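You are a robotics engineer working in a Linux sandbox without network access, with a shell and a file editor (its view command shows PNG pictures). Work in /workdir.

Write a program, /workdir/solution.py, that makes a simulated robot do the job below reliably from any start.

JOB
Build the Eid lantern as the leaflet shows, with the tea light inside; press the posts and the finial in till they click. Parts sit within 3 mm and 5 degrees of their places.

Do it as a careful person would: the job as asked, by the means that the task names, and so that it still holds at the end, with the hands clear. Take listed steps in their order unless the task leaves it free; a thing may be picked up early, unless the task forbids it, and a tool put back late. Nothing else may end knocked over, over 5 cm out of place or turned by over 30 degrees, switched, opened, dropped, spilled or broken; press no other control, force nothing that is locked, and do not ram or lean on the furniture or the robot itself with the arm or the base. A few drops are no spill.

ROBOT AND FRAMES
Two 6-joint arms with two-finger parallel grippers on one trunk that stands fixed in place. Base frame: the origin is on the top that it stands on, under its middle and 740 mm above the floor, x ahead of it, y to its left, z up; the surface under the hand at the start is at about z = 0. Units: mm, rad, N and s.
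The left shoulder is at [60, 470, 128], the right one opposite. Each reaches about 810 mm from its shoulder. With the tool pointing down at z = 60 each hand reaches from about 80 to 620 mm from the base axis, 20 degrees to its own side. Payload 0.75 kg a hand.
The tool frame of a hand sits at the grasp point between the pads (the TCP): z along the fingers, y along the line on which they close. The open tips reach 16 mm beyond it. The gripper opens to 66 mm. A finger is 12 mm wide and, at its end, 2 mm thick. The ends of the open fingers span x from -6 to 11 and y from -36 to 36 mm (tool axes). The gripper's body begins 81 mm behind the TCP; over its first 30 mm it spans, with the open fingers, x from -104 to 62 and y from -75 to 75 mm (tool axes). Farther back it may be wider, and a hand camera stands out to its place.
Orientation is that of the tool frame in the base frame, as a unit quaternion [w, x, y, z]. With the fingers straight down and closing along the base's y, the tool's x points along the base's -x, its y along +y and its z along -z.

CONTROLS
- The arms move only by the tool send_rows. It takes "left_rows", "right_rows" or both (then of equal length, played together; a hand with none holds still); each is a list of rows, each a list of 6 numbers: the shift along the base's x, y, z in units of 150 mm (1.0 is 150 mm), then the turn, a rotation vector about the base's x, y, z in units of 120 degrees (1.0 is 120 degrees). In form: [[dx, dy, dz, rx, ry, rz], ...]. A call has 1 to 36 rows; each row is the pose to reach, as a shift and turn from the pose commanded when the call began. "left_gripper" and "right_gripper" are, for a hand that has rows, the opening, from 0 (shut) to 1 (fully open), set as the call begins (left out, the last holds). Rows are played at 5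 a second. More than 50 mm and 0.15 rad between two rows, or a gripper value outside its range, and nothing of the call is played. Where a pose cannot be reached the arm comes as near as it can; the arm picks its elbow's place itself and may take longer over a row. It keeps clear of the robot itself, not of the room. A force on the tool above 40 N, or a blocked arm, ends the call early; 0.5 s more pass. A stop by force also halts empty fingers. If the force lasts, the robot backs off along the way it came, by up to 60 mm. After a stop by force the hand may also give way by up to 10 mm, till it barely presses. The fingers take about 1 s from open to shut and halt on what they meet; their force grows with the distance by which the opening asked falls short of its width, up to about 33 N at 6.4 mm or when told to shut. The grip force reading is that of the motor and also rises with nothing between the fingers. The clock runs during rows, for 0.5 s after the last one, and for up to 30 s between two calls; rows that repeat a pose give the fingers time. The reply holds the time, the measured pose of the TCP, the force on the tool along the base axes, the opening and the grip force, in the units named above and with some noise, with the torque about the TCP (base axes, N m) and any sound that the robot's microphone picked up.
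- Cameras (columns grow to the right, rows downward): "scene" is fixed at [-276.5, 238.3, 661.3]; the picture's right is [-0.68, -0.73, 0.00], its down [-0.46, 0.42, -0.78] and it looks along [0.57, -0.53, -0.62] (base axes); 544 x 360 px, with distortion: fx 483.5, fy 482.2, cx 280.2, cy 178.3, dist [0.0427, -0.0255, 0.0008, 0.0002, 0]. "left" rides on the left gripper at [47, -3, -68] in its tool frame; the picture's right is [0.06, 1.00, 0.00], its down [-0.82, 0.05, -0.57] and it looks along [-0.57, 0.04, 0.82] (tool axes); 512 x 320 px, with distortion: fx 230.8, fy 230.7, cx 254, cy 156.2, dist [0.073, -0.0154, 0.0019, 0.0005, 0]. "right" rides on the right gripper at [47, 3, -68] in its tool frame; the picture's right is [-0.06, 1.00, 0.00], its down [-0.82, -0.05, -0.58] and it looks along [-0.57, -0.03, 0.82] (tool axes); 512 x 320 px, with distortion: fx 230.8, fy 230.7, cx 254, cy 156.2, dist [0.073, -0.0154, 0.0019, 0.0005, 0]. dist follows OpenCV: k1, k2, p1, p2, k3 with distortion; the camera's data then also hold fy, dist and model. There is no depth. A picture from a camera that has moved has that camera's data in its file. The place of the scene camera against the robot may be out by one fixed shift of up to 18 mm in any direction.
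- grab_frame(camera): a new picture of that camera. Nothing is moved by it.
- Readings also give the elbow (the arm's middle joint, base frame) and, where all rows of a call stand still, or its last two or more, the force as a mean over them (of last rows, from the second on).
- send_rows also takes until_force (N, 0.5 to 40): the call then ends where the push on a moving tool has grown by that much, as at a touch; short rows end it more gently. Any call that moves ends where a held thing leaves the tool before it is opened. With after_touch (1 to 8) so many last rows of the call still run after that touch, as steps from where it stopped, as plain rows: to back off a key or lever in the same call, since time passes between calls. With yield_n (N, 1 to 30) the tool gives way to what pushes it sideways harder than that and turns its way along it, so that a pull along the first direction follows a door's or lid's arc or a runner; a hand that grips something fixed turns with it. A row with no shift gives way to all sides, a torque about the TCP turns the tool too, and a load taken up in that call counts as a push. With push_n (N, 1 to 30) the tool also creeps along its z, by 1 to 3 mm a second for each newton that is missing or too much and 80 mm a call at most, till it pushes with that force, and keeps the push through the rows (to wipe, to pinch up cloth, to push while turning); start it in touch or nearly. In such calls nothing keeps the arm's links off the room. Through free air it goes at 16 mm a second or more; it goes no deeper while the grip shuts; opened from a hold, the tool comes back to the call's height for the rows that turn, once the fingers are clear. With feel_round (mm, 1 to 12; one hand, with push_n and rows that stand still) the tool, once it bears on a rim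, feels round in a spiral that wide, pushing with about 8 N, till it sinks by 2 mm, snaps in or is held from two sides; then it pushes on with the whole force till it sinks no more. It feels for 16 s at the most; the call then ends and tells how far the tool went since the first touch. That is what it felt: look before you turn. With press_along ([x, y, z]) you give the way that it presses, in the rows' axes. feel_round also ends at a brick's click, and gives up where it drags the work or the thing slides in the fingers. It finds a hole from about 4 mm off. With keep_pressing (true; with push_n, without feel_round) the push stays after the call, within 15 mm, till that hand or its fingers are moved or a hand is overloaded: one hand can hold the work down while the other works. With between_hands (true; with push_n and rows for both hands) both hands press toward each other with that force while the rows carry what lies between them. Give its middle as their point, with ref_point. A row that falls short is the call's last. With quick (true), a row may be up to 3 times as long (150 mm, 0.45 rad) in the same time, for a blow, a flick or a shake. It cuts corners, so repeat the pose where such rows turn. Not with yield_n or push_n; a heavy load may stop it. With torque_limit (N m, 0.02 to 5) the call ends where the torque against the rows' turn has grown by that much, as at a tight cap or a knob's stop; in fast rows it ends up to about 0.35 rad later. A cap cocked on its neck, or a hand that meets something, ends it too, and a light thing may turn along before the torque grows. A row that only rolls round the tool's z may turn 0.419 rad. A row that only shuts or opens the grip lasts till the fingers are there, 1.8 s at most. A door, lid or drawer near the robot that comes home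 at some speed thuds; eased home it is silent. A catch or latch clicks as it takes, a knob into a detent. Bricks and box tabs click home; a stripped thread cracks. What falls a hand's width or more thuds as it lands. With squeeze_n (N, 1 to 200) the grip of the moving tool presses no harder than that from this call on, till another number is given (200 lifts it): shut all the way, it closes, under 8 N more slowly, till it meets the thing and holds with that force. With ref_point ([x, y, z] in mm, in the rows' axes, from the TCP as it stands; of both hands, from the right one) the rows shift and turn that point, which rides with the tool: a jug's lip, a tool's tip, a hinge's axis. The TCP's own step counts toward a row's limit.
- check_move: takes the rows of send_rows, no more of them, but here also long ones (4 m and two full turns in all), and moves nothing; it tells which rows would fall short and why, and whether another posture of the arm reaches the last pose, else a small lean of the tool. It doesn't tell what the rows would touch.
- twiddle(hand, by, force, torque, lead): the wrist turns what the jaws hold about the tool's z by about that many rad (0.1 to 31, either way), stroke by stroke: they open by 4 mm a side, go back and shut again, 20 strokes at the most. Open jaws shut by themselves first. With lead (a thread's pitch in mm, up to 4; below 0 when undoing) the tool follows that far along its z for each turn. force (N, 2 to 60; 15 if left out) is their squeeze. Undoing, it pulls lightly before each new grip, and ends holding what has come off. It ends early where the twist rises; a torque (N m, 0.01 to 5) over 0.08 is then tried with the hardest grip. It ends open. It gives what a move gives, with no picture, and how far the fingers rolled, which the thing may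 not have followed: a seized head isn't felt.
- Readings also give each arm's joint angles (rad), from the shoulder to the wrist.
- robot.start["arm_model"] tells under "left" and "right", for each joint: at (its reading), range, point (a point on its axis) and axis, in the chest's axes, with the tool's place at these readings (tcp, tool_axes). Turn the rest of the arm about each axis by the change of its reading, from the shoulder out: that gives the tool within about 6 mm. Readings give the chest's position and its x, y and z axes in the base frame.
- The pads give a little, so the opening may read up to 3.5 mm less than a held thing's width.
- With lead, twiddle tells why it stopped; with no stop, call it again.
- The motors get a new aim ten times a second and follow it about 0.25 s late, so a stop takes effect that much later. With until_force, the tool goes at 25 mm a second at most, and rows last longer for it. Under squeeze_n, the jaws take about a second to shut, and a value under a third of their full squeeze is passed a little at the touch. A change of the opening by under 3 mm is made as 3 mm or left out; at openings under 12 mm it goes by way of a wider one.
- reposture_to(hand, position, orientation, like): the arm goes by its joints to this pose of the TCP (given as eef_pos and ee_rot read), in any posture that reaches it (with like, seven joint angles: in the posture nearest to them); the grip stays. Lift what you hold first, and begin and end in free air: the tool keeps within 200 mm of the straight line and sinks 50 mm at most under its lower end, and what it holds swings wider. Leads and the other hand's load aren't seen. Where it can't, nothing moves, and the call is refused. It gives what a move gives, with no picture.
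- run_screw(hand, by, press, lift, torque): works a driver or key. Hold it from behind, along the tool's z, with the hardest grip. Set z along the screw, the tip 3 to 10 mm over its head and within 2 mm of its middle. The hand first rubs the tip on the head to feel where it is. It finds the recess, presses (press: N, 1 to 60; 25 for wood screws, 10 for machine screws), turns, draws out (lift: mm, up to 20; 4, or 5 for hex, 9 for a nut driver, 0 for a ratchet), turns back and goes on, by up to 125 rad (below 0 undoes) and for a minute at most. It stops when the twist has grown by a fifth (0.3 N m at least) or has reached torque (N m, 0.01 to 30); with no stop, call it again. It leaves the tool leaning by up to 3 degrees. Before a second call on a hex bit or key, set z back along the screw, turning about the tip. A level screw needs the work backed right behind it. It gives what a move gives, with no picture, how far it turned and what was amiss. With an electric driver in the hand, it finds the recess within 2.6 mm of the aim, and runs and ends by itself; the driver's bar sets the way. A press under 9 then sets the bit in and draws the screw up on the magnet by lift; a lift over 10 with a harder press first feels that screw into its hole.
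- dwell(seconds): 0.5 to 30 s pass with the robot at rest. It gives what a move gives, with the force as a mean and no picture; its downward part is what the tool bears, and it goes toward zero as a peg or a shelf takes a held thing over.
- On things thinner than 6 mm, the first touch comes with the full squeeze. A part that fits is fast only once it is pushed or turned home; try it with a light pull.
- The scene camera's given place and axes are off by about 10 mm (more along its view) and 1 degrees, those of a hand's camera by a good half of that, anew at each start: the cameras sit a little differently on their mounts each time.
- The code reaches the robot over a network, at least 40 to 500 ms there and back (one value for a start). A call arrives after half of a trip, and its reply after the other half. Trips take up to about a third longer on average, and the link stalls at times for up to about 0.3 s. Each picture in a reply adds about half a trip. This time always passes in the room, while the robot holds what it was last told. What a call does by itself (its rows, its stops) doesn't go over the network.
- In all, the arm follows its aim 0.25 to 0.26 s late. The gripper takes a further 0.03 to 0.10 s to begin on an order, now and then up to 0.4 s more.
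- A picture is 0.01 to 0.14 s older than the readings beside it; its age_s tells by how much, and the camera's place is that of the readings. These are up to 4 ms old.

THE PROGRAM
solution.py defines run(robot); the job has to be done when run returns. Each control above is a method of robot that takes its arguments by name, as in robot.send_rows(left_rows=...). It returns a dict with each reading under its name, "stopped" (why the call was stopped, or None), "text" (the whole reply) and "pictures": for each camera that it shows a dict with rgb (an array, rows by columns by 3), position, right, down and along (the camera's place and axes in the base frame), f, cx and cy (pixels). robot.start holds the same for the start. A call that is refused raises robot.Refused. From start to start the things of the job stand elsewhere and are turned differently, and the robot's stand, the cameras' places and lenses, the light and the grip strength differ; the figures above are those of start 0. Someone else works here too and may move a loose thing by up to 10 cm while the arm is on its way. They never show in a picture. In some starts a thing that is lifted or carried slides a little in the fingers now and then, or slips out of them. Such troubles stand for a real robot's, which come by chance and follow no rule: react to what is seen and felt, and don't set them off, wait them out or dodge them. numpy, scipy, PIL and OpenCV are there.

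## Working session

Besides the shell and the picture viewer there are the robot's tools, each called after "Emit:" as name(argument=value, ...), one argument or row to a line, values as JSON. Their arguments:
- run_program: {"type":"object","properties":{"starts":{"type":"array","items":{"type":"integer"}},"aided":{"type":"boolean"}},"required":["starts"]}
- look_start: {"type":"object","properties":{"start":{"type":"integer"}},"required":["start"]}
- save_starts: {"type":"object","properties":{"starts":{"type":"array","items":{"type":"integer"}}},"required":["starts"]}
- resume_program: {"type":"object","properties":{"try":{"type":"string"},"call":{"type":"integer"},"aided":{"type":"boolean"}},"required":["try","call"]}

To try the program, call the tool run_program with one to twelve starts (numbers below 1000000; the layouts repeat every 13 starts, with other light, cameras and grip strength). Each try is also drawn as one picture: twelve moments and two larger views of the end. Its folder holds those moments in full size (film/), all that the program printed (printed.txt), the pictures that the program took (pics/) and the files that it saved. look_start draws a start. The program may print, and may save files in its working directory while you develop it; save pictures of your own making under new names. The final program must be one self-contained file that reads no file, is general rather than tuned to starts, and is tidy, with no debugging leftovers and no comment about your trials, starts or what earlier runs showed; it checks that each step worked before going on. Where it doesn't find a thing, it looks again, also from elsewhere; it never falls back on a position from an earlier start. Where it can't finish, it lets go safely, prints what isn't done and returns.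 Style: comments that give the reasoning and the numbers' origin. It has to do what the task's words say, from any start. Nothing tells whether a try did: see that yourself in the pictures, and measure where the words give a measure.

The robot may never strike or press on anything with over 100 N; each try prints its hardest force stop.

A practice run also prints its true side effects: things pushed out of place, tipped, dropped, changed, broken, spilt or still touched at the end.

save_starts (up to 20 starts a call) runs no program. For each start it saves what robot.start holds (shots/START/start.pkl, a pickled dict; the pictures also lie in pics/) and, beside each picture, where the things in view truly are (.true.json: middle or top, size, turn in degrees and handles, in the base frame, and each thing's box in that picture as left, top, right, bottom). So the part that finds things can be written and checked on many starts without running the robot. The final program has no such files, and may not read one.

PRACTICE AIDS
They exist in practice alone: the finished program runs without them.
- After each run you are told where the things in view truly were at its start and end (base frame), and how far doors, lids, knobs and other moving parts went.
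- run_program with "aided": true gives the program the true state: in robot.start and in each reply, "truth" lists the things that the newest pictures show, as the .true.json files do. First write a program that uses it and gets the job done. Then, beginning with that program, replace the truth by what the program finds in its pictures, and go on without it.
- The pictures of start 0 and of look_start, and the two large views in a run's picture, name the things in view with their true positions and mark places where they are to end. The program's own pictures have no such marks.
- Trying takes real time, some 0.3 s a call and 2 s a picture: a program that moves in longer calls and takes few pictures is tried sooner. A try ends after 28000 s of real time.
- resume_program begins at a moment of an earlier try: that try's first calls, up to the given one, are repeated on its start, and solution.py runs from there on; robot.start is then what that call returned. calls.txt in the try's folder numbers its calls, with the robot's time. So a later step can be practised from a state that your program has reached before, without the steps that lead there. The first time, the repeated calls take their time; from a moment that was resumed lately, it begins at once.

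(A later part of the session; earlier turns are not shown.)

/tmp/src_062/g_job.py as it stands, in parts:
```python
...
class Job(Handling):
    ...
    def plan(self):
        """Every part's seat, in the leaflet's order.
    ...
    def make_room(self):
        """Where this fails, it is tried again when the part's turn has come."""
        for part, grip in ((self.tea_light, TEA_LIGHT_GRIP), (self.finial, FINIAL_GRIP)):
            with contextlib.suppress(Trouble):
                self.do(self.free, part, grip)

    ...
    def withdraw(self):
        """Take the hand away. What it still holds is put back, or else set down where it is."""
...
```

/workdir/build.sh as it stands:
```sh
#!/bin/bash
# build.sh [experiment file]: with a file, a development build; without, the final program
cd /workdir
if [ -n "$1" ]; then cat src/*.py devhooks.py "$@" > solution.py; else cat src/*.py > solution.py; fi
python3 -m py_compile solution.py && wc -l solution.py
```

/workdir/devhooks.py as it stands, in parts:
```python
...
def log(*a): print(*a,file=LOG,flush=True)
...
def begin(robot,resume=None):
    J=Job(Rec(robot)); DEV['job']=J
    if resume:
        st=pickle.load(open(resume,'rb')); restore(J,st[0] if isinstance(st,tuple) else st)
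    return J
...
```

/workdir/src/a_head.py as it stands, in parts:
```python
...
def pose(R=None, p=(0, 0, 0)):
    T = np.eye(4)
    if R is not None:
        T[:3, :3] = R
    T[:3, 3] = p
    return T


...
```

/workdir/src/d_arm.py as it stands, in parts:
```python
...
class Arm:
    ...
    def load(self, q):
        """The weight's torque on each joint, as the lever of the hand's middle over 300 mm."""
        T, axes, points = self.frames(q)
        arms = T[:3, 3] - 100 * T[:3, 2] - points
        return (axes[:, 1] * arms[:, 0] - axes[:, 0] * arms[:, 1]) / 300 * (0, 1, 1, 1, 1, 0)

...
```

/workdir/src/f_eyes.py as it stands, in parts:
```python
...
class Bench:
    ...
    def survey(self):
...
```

Emit:
save_starts(
  starts=[134,147,160,173,186,199,212,225,238,251,264,277,290,303,316,329,342,355,368,381],
)

```text
shots/134: start.pkl, pics/000_scene.true.json, pics/000_right.true.json, pics/000_left.true.json
shots/147: start.pkl, pics/000_scene.true.json, pics/000_right.true.json, pics/000_left.true.json
shots/160: start.pkl, pics/000_scene.true.json, pics/000_right.true.json, pics/000_left.true.json
shots/173: start.pkl, pics/000_scene.true.json, pics/000_right.true.json, pics/000_left.true.json
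shots/186: start.pkl, pics/000_scene.true.json, pics/000_right.true.json, pics/000_left.true.json
shots/199: start.pkl, pics/000_scene.true.json, pics/000_right.true.json, pics/000_left.true.json
shots/212: start.pkl, pics/000_scene.true.json, pics/000_right.true.json, pics/000_left.true.json
shots/225: start.pkl, pics/000_scene.true.json, pics/000_right.true.json, pics/000_left.true.json
shots/238: start.pkl, pics/000_scene.true.json, pics/000_right.true.json, pics/000_left.true.json
shots/251: start.pkl, pics/000_scene.true.json, pics/000_right.true.json, pics/000_left.true.json
shots/264: start.pkl, pics/000_scene.true.json, pics/000_right.true.json, pics/000_left.true.json
shots/277: start.pkl, pics/000_scene.true.json, pics/000_right.true.json, pics/000_left.true.json
shots/290: start.pkl, pics/000_scene.true.json, pics/000_right.true.json, pics/000_left.true.json
shots/303: start.pkl, pics/000_scene.true.json, pics/000_right.true.json, pics/000_left.true.json
shots/316: start.pkl, pics/000_scene.true.json, pics/000_right.true.json, pics/000_left.true.json
shots/329: start.pkl, pics/000_scene.true.json, pics/000_right.true.json, pics/000_left.true.json
shots/342: start.pkl, pics/000_scene.true.json, pics/000_right.true.json, pics/000_left.true.json
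shots/355: start.pkl, pics/000_scene.true.json, pics/000_right.true.json, pics/000_left.true.json
shots/368: start.pkl, pics/000_scene.true.json, pics/000_right.true.json, pics/000_left.true.json
shots/381: start.pkl, pics/000_scene.true.json, pics/000_right.true.json, pics/000_left.true.json
```

```bash
cd /workdir && python3 - <<'E'
import json,glob,numpy as np
for d in sorted(glob.glob('shots/*'),key=lambda d:int(d.split('/')[1])):
    s=int(d.split('/')[1])
    if s%13!=4: continue
    T={}
    for f in glob.glob(d+'/pics/*.true.json'):
        j=json.load(open(f)); j=j if isinstance(j,list) else j.get('things',j)
        for t in j: T[t['name']]=t
    print(s,[(k.split()[-1],T[k]['centre'][:2],T[k]['yaw']) for k in ('crescent finial','battery tea light','lantern base') if k in T])
E
```

```text
4 [('finial', [203.0, -482.0], 40.0), ('light', [349.0, -537.0], -109.0), ('base', [281.0, -191.0], 177.0)]
17 [('finial', [203.0, -482.0], 40.0), ('light', [349.0, -537.0], -109.0), ('base', [281.0, -191.0], 177.0)]
134 [('finial', [203.0, -482.0], 40.0), ('light', [349.0, -537.0], -109.0), ('base', [281.0, -191.0], 177.0)]
147 [('finial', [203.0, -482.0], 40.0), ('light', [349.0, -537.0], -109.0), ('base', [281.0, -191.0], 177.0)]
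160 [('finial', [203.0, -482.0], 40.0), ('light', [349.0, -537.0], -109.0), ('base', [281.0, -191.0], 177.0)]
173 [('finial', [203.0, -482.0], 40.0), ('light', [349.0, -537.0], -109.0), ('base', [281.0, -191.0], 177.0)]
186 [('finial', [203.0, -482.0], 40.0), ('light', [349.0, -537.0], -109.0), ('base', [281.0, -191.0], 177.0)]
199 [('finial', [203.0, -482.0], 40.0), ('light', [349.0, -537.0], -109.0), ('base', [281.0, -191.0], 177.0)]
212 [('finial', [203.0, -482.0], 40.0), ('light', [349.0, -537.0], -109.0), ('base', [281.0, -191.0], 177.0)]
225 [('finial', [203.0, -482.0], 40.0), ('light', [349.0, -537.0], -109.0), ('base', [281.0, -191.0], 177.0)]
238 [('finial', [203.0, -482.0], 40.0), ('light', [349.0, -537.0], -109.0), ('base', [281.0, -191.0], 177.0)]
251 [('finial', [203.0, -482.0], 40.0), ('light', [349.0, -537.0], -109.0), ('base', [281.0, -191.0], 177.0)]
264 [('finial', [203.0, -482.0], 40.0), ('light', [349.0, -537.0], -109.0), ('base', [281.0, -191.0], 177.0)]
277 [('finial', [203.0, -482.0], 40.0), ('light', [349.0, -537.0], -109.0), ('base', [281.0, -191.0], 177.0)]
290 [('finial', [203.0, -482.0], 40.0), ('light', [349.0, -537.0], -109.0), ('base', [281.0, -191.0], 177.0)]
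303 [('finial', [203.0, -482.0], 40.0), ('light', [349.0, -537.0], -109.0), ('base', [281.0, -191.0], 177.0)]
316 [('finial', [203.0, -482.0], 40.0), ('light', [349.0, -537.0], -109.0), ('base', [281.0, -191.0], 177.0)]
329 [('light', [349.0, -537.0], -109.0), ('base', [281.0, -191.0], 177.0)]
342 [('finial', [203.0, -482.0], 40.0), ('light', [349.0, -537.0], -109.0), ('base', [281.0, -191.0], 177.0)]
355 [('finial', [203.0, -482.0], 40.0), ('light', [349.0, -537.0], -109.0), ('base', [281.0, -191.0], 177.0)]
368 [('finial', [203.0, -482.0], 40.0), ('light', [349.0, -537.0], -109.0), ('base', [281.0, -191.0], 177.0)]
381 [('finial', [203.0, -482.0], 40.0), ('light', [349.0, -537.0], -109.0), ('base', [281.0, -191.0], 177.0)]
```

```bash
cd /workdir && cat > x_room.py <<'E'
def run(robot):
    J=begin(robot)
    try:
        J.survey(); J.plan(); J.make_room(); print('finial at',J.finial.pose[:3,3].round(),'calls',J.robot.n)
    except Exception as e:
        log(traceback.format_exc()); print('FAILED',repr(e))
    J.withdraw()
E
./build.sh x_room.py
```

```text
2294 solution.py
```

Emit:
run_program(
  starts=[3007,95,43,56,134,147,160,173],
  aided=true,
)

```text
start 3007: the program ran to its end; ended at 145 s after 79 calls; force stops 0; side effects: none; picture: runs/068_start3007/film.png
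truly, at the start (base frame, mm): lantern base middle [281.0, -191.0, 11.0], turned 177.0 degrees; green lantern panel middle [462.0, -46.0, 57.0], turned -96.0 degrees; purple lantern panel middle [428.0, -43.0, 57.0], turned -96.0 degrees; purple lantern panel middle [360.0, -36.0, 57.0], turned -96.0 degrees; green lantern panel middle [394.0, -40.0, 57.0], turned -96.0 degrees; battery tea light middle [349.0, -537.0, 18.0], turned -109.0 degrees; lantern roof middle [376.0, -325.0, 39.0], turned -88.0 degrees; lantern post middle [258.0, 2.0, 65.0], turned -96.0 degrees; lantern post middle [252.0, -54.0, 65.0], turned -96.0 degrees; lantern post middle [312.0, -4.0, 65.0], turned -96.0 degrees; lantern post middle [307.0, -59.0, 65.0], turned -96.0 degrees; crescent finial middle [203.0, -482.0, 9.0], turned 40.0 degrees; lantern parts board middle [325.0, -405.0, 10.0], turned -90.0 degrees; lantern leaflet middle [612.0, -211.0, 133.0], turned -92.0 degrees; lantern parts rack middle [349.0, -35.0, 11.0], turned -96.0 degrees; green t-shirt middle [304.0, 208.0, 23.0], its own corners (two of the hem, then the upper outer ends) [[215.0, 188.0, 2.0], [285.0, 129.0, 15.0], [359.0, 120.0, 11.0], [269.0, 309.0, 1.0]], the middle of its top edge [411.0, 175.0, 14.0], 24% lying open
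truly, at the end (base frame, mm): lantern base middle [281.0, -191.0, 11.0], turned 177.0 degrees; green lantern panel middle [462.0, -46.0, 57.0], turned -96.0 degrees; purple lantern panel middle [428.0, -43.0, 57.0], turned -96.0 degrees; purple lantern panel middle [360.0, -36.0, 57.0], turned -96.0 degrees; green lantern panel middle [394.0, -40.0, 57.0], turned -96.0 degrees; battery tea light middle [349.0, -537.0, 18.0], turned -109.0 degrees; lantern roof middle [377.0, -324.0, 39.0], turned -88.0 degrees; lantern post middle [258.0, 2.0, 65.0], turned -96.0 degrees; lantern post middle [252.0, -54.0, 65.0], turned -96.0 degrees; lantern post middle [312.0, -4.0, 65.0], turned -96.0 degrees; lantern post middle [307.0, -59.0, 65.0], turned -96.0 degrees; crescent finial middle [396.0, -572.0, 9.0], turned -105.0 degrees; lantern parts board middle [326.0, -404.0, 10.0], turned -90.0 degrees; green t-shirt middle [304.0, 208.0, 23.0], its own corners (two of the hem, then the upper outer ends) [[215.0, 188.0, 2.0], [285.0, 129.0, 15.0], [359.0, 120.0, 11.0], [269.0, 309.0, 1.0]], the middle of its top edge [411.0, 175.0, 14.0], 24% lying open; lantern leaflet middle [612.0, -211.0, 133.0], turned -92.0 degrees
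finial at [ 405. -575.    9.] calls 78

start 95: the program ran to its end; ended at 122 s after 77 calls; force stops 0; side effects: none; picture: runs/068_start95/film.png
truly, at the start (base frame, mm): lantern base middle [281.0, -191.0, 11.0], turned 177.0 degrees; green lantern panel middle [462.0, -46.0, 57.0], turned -96.0 degrees; purple lantern panel middle [428.0, -43.0, 57.0], turned -96.0 degrees; purple lantern panel middle [360.0, -36.0, 57.0], turned -96.0 degrees; green lantern panel middle [394.0, -40.0, 57.0], turned -96.0 degrees; battery tea light middle [349.0, -537.0, 18.0], turned -109.0 degrees; lantern roof middle [376.0, -325.0, 39.0], turned -88.0 degrees; lantern post middle [258.0, 2.0, 65.0], turned -96.0 degrees; lantern post middle [252.0, -54.0, 65.0], turned -96.0 degrees; lantern post middle [312.0, -4.0, 65.0], turned -96.0 degrees; lantern post middle [307.0, -59.0, 65.0], turned -96.0 degrees; crescent finial middle [203.0, -482.0, 9.0], turned 40.0 degrees; lantern parts board middle [325.0, -405.0, 10.0], turned -90.0 degrees; green t-shirt middle [304.0, 208.0, 23.0], its own corners (two of the hem, then the upper outer ends) [[215.0, 188.0, 2.0], [285.0, 129.0, 15.0], [359.0, 120.0, 11.0], [269.0, 309.0, 1.0]], the middle of its top edge [411.0, 175.0, 14.0], 24% lying open; lantern leaflet middle [612.0, -211.0, 133.0], turned -92.0 degrees
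truly, at the end (base frame, mm): lantern base middle [281.0, -191.0, 11.0], turned 177.0 degrees; green lantern panel middle [462.0, -46.0, 57.0], turned -96.0 degrees; purple lantern panel middle [428.0, -43.0, 57.0], turned -96.0 degrees; purple lantern panel middle [360.0, -36.0, 57.0], turned -96.0 degrees; green lantern panel middle [394.0, -40.0, 57.0], turned -96.0 degrees; battery tea light middle [349.0, -537.0, 18.0], turned -109.0 degrees; lantern roof middle [376.0, -325.0, 39.0], turned -88.0 degrees; lantern post middle [258.0, 2.0, 65.0], turned -96.0 degrees; lantern post middle [252.0, -54.0, 65.0], turned -96.0 degrees; lantern post middle [312.0, -4.0, 65.0], turned -96.0 degrees; lantern post middle [307.0, -59.0, 65.0], turned -96.0 degrees; crescent finial middle [272.0, -579.0, 8.0], turned 91.0 degrees; lantern parts board middle [326.0, -407.0, 10.0], turned -89.0 degrees; green t-shirt middle [304.0, 208.0, 23.0], its own corners (two of the hem, then the upper outer ends) [[215.0, 188.0, 2.0], [285.0, 129.0, 15.0], [359.0, 120.0, 11.0], [269.0, 309.0, 1.0]], the middle of its top edge [411.0, 175.0, 14.0], 24% lying open
finial at [ 255. -575.    9.] calls 76

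start 43: the program ran to its end; ended at 119 s after 98 calls; force stops 0; side effects: none; picture: runs/068_start43/film.png
truly, at the start (base frame, mm): lantern base middle [281.0, -191.0, 11.0], turned 177.0 degrees; green lantern panel middle [462.0, -46.0, 57.0], turned -96.0 degrees; purple lantern panel middle [428.0, -43.0, 57.0], turned -96.0 degrees; purple lantern panel middle [360.0, -36.0, 57.0], turned -96.0 degrees; green lantern panel middle [394.0, -40.0, 57.0], turned -96.0 degrees; battery tea light middle [349.0, -537.0, 18.0], turned -109.0 degrees; lantern roof middle [376.0, -325.0, 39.0], turned -88.0 degrees; lantern post middle [258.0, 2.0, 65.0], turned -96.0 degrees; lantern post middle [252.0, -54.0, 65.0], turned -96.0 degrees; lantern post middle [312.0, -4.0, 65.0], turned -96.0 degrees; lantern post middle [307.0, -59.0, 65.0], turned -96.0 degrees; crescent finial middle [203.0, -482.0, 9.0], turned 40.0 degrees; green t-shirt middle [304.0, 208.0, 23.0], its own corners (two of the hem, then the upper outer ends) [[215.0, 188.0, 2.0], [285.0, 129.0, 15.0], [359.0, 120.0, 11.0], [269.0, 309.0, 1.0]], the middle of its top edge [411.0, 175.0, 14.0], 24% lying open; lantern parts board middle [325.0, -405.0, 10.0], turned -90.0 degrees; lantern leaflet middle [612.0, -211.0, 133.0], turned -92.0 degrees; lantern parts rack middle [349.0, -35.0, 11.0], turned -96.0 degrees
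truly, at the end (base frame, mm): lantern base middle [281.0, -191.0, 11.0], turned 177.0 degrees; green lantern panel middle [462.0, -46.0, 57.0], turned -96.0 degrees; purple lantern panel middle [428.0, -43.0, 57.0], turned -96.0 degrees; purple lantern panel middle [360.0, -36.0, 57.0], turned -96.0 degrees; green lantern panel middle [394.0, -40.0, 57.0], turned -96.0 degrees; battery tea light middle [349.0, -537.0, 18.0], turned -109.0 degrees; lantern roof middle [386.0, -320.0, 39.0], turned -87.0 degrees; lantern post middle [258.0, 2.0, 65.0], turned -96.0 degrees; lantern post middle [252.0, -54.0, 65.0], turned -96.0 degrees; lantern post middle [312.0, -4.0, 65.0], turned -96.0 degrees; lantern post middle [307.0, -59.0, 65.0], turned -96.0 degrees; crescent finial middle [170.0, -415.0, 8.0], turned 13.0 degrees; green t-shirt middle [304.0, 208.0, 23.0], its own corners (two of the hem, then the upper outer ends) [[215.0, 188.0, 2.0], [285.0, 129.0, 15.0], [359.0, 120.0, 11.0], [269.0, 309.0, 1.0]], the middle of its top edge [411.0, 175.0, 14.0], 24% lying open; lantern parts board middle [337.0, -401.0, 10.0], turned -88.0 degrees
finial at [ 164. -404.    9.] calls 97

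start 56: the program ran to its end; ended at 110 s after 52 calls; force stops 0; side effects: none; picture: runs/068_start56/film.png
truly, at the start (base frame, mm): lantern base middle [281.0, -191.0, 11.0], turned 177.0 degrees; green lantern panel middle [462.0, -46.0, 57.0], turned -96.0 degrees; purple lantern panel middle [428.0, -43.0, 57.0], turned -96.0 degrees; purple lantern panel middle [360.0, -36.0, 57.0], turned -96.0 degrees; green lantern panel middle [394.0, -40.0, 57.0], turned -96.0 degrees; battery tea light middle [349.0, -537.0, 18.0], turned -109.0 degrees; lantern roof middle [376.0, -325.0, 39.0], turned -88.0 degrees; lantern post middle [258.0, 2.0, 65.0], turned -96.0 degrees; lantern post middle [252.0, -54.0, 65.0], turned -96.0 degrees; lantern post middle [312.0, -4.0, 65.0], turned -96.0 degrees; lantern post middle [307.0, -59.0, 65.0], turned -96.0 degrees; crescent finial middle [203.0, -482.0, 9.0], turned 40.0 degrees; lantern parts rack middle [349.0, -35.0, 11.0], turned -96.0 degrees; lantern parts board middle [325.0, -405.0, 10.0], turned -90.0 degrees; green t-shirt middle [304.0, 208.0, 23.0], its own corners (two of the hem, then the upper outer ends) [[215.0, 188.0, 2.0], [285.0, 129.0, 15.0], [359.0, 120.0, 11.0], [269.0, 309.0, 1.0]], the middle of its top edge [411.0, 175.0, 14.0], 24% lying open; lantern leaflet middle [612.0, -211.0, 133.0], turned -92.0 degrees
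truly, at the end (base frame, mm): lantern base middle [281.0, -191.0, 11.0], turned 177.0 degrees; green lantern panel middle [462.0, -46.0, 57.0], turned -96.0 degrees; purple lantern panel middle [428.0, -43.0, 57.0], turned -96.0 degrees; purple lantern panel middle [360.0, -36.0, 57.0], turned -96.0 degrees; green lantern panel middle [394.0, -40.0, 57.0], turned -96.0 degrees; battery tea light middle [349.0, -537.0, 18.0], turned -109.0 degrees; lantern roof middle [376.0, -325.0, 39.0], turned -88.0 degrees; lantern post middle [258.0, 2.0, 65.0], turned -96.0 degrees; lantern post middle [252.0, -54.0, 65.0], turned -96.0 degrees; lantern post middle [312.0, -4.0, 65.0], turned -96.0 degrees; lantern post middle [307.0, -59.0, 65.0], turned -96.0 degrees; crescent finial middle [274.0, -572.0, 9.0], turned 92.0 degrees; lantern parts board middle [325.0, -405.0, 10.0], turned -90.0 degrees; green t-shirt middle [304.0, 208.0, 23.0], its own corners (two of the hem, then the upper outer ends) [[215.0, 188.0, 2.0], [285.0, 129.0, 15.0], [359.0, 120.0, 11.0], [269.0, 309.0, 1.0]], the middle of its top edge [411.0, 175.0, 14.0], 24% lying open
finial at [ 255. -575.    9.] calls 51

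start 134: the program ran to its end; ended at 145 s after 89 calls; force stops 0; side effects: none; picture: runs/068_start134/film.png
truly, at the start (base frame, mm): lantern base middle [281.0, -191.0, 11.0], turned 177.0 degrees; green lantern panel middle [462.0, -46.0, 57.0], turned -96.0 degrees; purple lantern panel middle [428.0, -43.0, 57.0], turned -96.0 degrees; purple lantern panel middle [360.0, -36.0, 57.0], turned -96.0 degrees; green lantern panel middle [394.0, -40.0, 57.0], turned -96.0 degrees; battery tea light middle [349.0, -537.0, 18.0], turned -109.0 degrees; lantern roof middle [376.0, -325.0, 39.0], turned -88.0 degrees; lantern post middle [258.0, 2.0, 65.0], turned -96.0 degrees; lantern post middle [252.0, -54.0, 65.0], turned -96.0 degrees; lantern post middle [312.0, -4.0, 65.0], turned -96.0 degrees; lantern post middle [307.0, -59.0, 65.0], turned -96.0 degrees; crescent finial middle [203.0, -482.0, 9.0], turned 40.0 degrees; lantern parts rack middle [349.0, -35.0, 11.0], turned -96.0 degrees; lantern parts board middle [325.0, -405.0, 10.0], turned -90.0 degrees; green t-shirt middle [304.0, 208.0, 23.0], its own corners (two of the hem, then the upper outer ends) [[215.0, 188.0, 2.0], [285.0, 129.0, 15.0], [359.0, 120.0, 11.0], [269.0, 309.0, 1.0]], the middle of its top edge [411.0, 175.0, 14.0], 24% lying open; lantern leaflet middle [612.0, -211.0, 133.0], turned -92.0 degrees
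truly, at the end (base frame, mm): lantern base middle [281.0, -191.0, 11.0], turned 177.0 degrees; green lantern panel middle [462.0, -46.0, 57.0], turned -96.0 degrees; purple lantern panel middle [428.0, -43.0, 57.0], turned -96.0 degrees; purple lantern panel middle [360.0, -36.0, 57.0], turned -96.0 degrees; green lantern panel middle [394.0, -40.0, 57.0], turned -96.0 degrees; battery tea light middle [349.0, -537.0, 18.0], turned -109.0 degrees; lantern roof middle [375.0, -325.0, 39.0], turned -88.0 degrees; lantern post middle [258.0, 2.0, 65.0], turned -96.0 degrees; lantern post middle [252.0, -54.0, 65.0], turned -96.0 degrees; lantern post middle [312.0, -4.0, 65.0], turned -96.0 degrees; lantern post middle [307.0, -59.0, 65.0], turned -96.0 degrees; crescent finial middle [299.0, -570.0, 9.0], turned 95.0 degrees; lantern parts board middle [324.0, -406.0, 10.0], turned -90.0 degrees; green t-shirt middle [304.0, 208.0, 23.0], its own corners (two of the hem, then the upper outer ends) [[215.0, 188.0, 2.0], [285.0, 129.0, 15.0], [359.0, 120.0, 11.0], [269.0, 309.0, 1.0]], the middle of its top edge [411.0, 175.0, 14.0], 24% lying open
finial at [ 280. -575.    9.] calls 88

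start 147: the program ran to its end; ended at 80 s after 65 calls; force stops 0; side effects: none; picture: runs/068_start147/film.png
truly, at the start (base frame, mm): lantern base middle [281.0, -191.0, 11.0], turned 177.0 degrees; green lantern panel middle [462.0, -46.0, 57.0], turned -96.0 degrees; purple lantern panel middle [428.0, -43.0, 57.0], turned -96.0 degrees; purple lantern panel middle [360.0, -36.0, 57.0], turned -96.0 degrees; green lantern panel middle [394.0, -40.0, 57.0], turned -96.0 degrees; battery tea light middle [349.0, -537.0, 18.0], turned -109.0 degrees; lantern roof middle [376.0, -325.0, 39.0], turned -88.0 degrees; lantern post middle [258.0, 2.0, 65.0], turned -96.0 degrees; lantern post middle [252.0, -54.0, 65.0], turned -96.0 degrees; lantern post middle [312.0, -4.0, 65.0], turned -96.0 degrees; lantern post middle [307.0, -59.0, 65.0], turned -96.0 degrees; crescent finial middle [203.0, -482.0, 9.0], turned 40.0 degrees; lantern parts board middle [325.0, -405.0, 10.0], turned -90.0 degrees; green t-shirt middle [304.0, 208.0, 23.0], its own corners (two of the hem, then the upper outer ends) [[215.0, 188.0, 2.0], [285.0, 129.0, 15.0], [359.0, 120.0, 11.0], [269.0, 309.0, 1.0]], the middle of its top edge [411.0, 175.0, 14.0], 24% lying open; lantern leaflet middle [612.0, -211.0, 133.0], turned -92.0 degrees
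truly, at the end (base frame, mm): lantern base middle [281.0, -191.0, 11.0], turned 177.0 degrees; green lantern panel middle [462.0, -46.0, 57.0], turned -96.0 degrees; purple lantern panel middle [428.0, -43.0, 57.0], turned -96.0 degrees; purple lantern panel middle [360.0, -36.0, 57.0], turned -96.0 degrees; green lantern panel middle [394.0, -40.0, 57.0], turned -96.0 degrees; battery tea light middle [349.0, -537.0, 18.0], turned -109.0 degrees; lantern roof middle [377.0, -324.0, 39.0], turned -88.0 degrees; lantern post middle [258.0, 2.0, 65.0], turned -96.0 degrees; lantern post middle [252.0, -54.0, 65.0], turned -96.0 degrees; lantern post middle [312.0, -4.0, 65.0], turned -96.0 degrees; lantern post middle [307.0, -59.0, 65.0], turned -96.0 degrees; crescent finial middle [273.0, -572.0, 9.0], turned 91.0 degrees; lantern parts board middle [326.0, -405.0, 10.0], turned -90.0 degrees; green t-shirt middle [304.0, 208.0, 23.0], its own corners (two of the hem, then the upper outer ends) [[215.0, 188.0, 2.0], [285.0, 129.0, 15.0], [359.0, 120.0, 11.0], [269.0, 309.0, 1.0]], the middle of its top edge [411.0, 175.0, 14.0], 24% lying open
finial at [ 255. -575.    9.] calls 64

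start 160: the program ran to its end; ended at 127 s after 68 calls; force stops 0; side effects: none; picture: runs/068_start160/film.png
truly, at the start (base frame, mm): lantern base middle [281.0, -191.0, 11.0], turned 177.0 degrees; green lantern panel middle [462.0, -46.0, 57.0], turned -96.0 degrees; purple lantern panel middle [428.0, -43.0, 57.0], turned -96.0 degrees; purple lantern panel middle [360.0, -36.0, 57.0], turned -96.0 degrees; green lantern panel middle [394.0, -40.0, 57.0], turned -96.0 degrees; battery tea light middle [349.0, -537.0, 18.0], turned -109.0 degrees; lantern roof middle [376.0, -325.0, 39.0], turned -88.0 degrees; lantern post middle [258.0, 2.0, 65.0], turned -96.0 degrees; lantern post middle [252.0, -54.0, 65.0], turned -96.0 degrees; lantern post middle [312.0, -4.0, 65.0], turned -96.0 degrees; lantern post middle [307.0, -59.0, 65.0], turned -96.0 degrees; crescent finial middle [203.0, -482.0, 9.0], turned 40.0 degrees; lantern parts board middle [325.0, -405.0, 10.0], turned -90.0 degrees; green t-shirt middle [304.0, 208.0, 23.0], its own corners (two of the hem, then the upper outer ends) [[215.0, 188.0, 2.0], [285.0, 129.0, 15.0], [359.0, 120.0, 11.0], [269.0, 309.0, 1.0]], the middle of its top edge [411.0, 175.0, 14.0], 24% lying open; lantern leaflet middle [612.0, -211.0, 133.0], turned -92.0 degrees
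truly, at the end (base frame, mm): lantern base middle [281.0, -191.0, 11.0], turned 177.0 degrees; green lantern panel middle [462.0, -46.0, 57.0], turned -96.0 degrees; purple lantern panel middle [428.0, -43.0, 57.0], turned -96.0 degrees; purple lantern panel middle [360.0, -36.0, 57.0], turned -96.0 degrees; green lantern panel middle [394.0, -40.0, 57.0], turned -96.0 degrees; battery tea light middle [349.0, -537.0, 18.0], turned -109.0 degrees; lantern roof middle [376.0, -325.0, 39.0], turned -88.0 degrees; lantern post middle [258.0, 2.0, 65.0], turned -96.0 degrees; lantern post middle [252.0, -54.0, 65.0], turned -96.0 degrees; lantern post middle [312.0, -4.0, 65.0], turned -96.0 degrees; lantern post middle [307.0, -59.0, 65.0], turned -96.0 degrees; crescent finial middle [172.0, -470.0, 8.0], turned 8.0 degrees; green t-shirt middle [304.0, 208.0, 23.0], its own corners (two of the hem, then the upper outer ends) [[215.0, 188.0, 2.0], [285.0, 129.0, 15.0], [359.0, 120.0, 11.0], [269.0, 309.0, 1.0]], the middle of its top edge [411.0, 175.0, 14.0], 24% lying open; lantern parts board middle [325.0, -405.0, 10.0], turned -90.0 degrees
finial at [ 169. -459.   10.] calls 67

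start 173: the program ran to its end; ended at 85 s after 57 calls; force stops 0; side effects: none; picture: runs/068_start173/film.png
truly, at the start (base frame, mm): lantern base middle [281.0, -191.0, 11.0], turned 177.0 degrees; green lantern panel middle [462.0, -46.0, 57.0], turned -96.0 degrees; purple lantern panel middle [428.0, -43.0, 57.0], turned -96.0 degrees; purple lantern panel middle [360.0, -36.0, 57.0], turned -96.0 degrees; green lantern panel middle [394.0, -40.0, 57.0], turned -96.0 degrees; battery tea light middle [349.0, -537.0, 18.0], turned -109.0 degrees; lantern roof middle [376.0, -325.0, 39.0], turned -88.0 degrees; lantern post middle [258.0, 2.0, 65.0], turned -96.0 degrees; lantern post middle [252.0, -54.0, 65.0], turned -96.0 degrees; lantern post middle [312.0, -4.0, 65.0], turned -96.0 degrees; lantern post middle [307.0, -59.0, 65.0], turned -96.0 degrees; crescent finial middle [203.0, -482.0, 9.0], turned 40.0 degrees; lantern parts rack middle [349.0, -35.0, 11.0], turned -96.0 degrees; lantern parts board middle [325.0, -405.0, 10.0], turned -90.0 degrees; green t-shirt middle [304.0, 208.0, 23.0], its own corners (two of the hem, then the upper outer ends) [[215.0, 188.0, 2.0], [285.0, 129.0, 15.0], [359.0, 120.0, 11.0], [269.0, 309.0, 1.0]], the middle of its top edge [411.0, 175.0, 14.0], 24% lying open; lantern leaflet middle [612.0, -211.0, 133.0], turned -92.0 degrees
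truly, at the end (base frame, mm): lantern base middle [281.0, -191.0, 11.0], turned 177.0 degrees; green lantern panel middle [462.0, -46.0, 57.0], turned -96.0 degrees; purple lantern panel middle [428.0, -43.0, 57.0], turned -96.0 degrees; purple lantern panel middle [360.0, -36.0, 57.0], turned -96.0 degrees; green lantern panel middle [394.0, -40.0, 57.0], turned -96.0 degrees; battery tea light middle [349.0, -537.0, 18.0], turned -109.0 degrees; lantern roof middle [377.0, -324.0, 39.0], turned -88.0 degrees; lantern post middle [258.0, 2.0, 65.0], turned -96.0 degrees; lantern post middle [252.0, -54.0, 65.0], turned -96.0 degrees; lantern post middle [312.0, -4.0, 65.0], turned -96.0 degrees; lantern post middle [307.0, -59.0, 65.0], turned -96.0 degrees; crescent finial middle [274.0, -573.0, 9.0], turned 93.0 degrees; lantern parts board middle [326.0, -404.0, 10.0], turned -90.0 degrees; green t-shirt middle [304.0, 208.0, 23.0], its own corners (two of the hem, then the upper outer ends) [[215.0, 188.0, 2.0], [285.0, 129.0, 15.0], [359.0, 120.0, 11.0], [269.0, 309.0, 1.0]], the middle of its top edge [411.0, 175.0, 14.0], 24% lying open
finial at [ 255. -575.    9.] calls 56
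```

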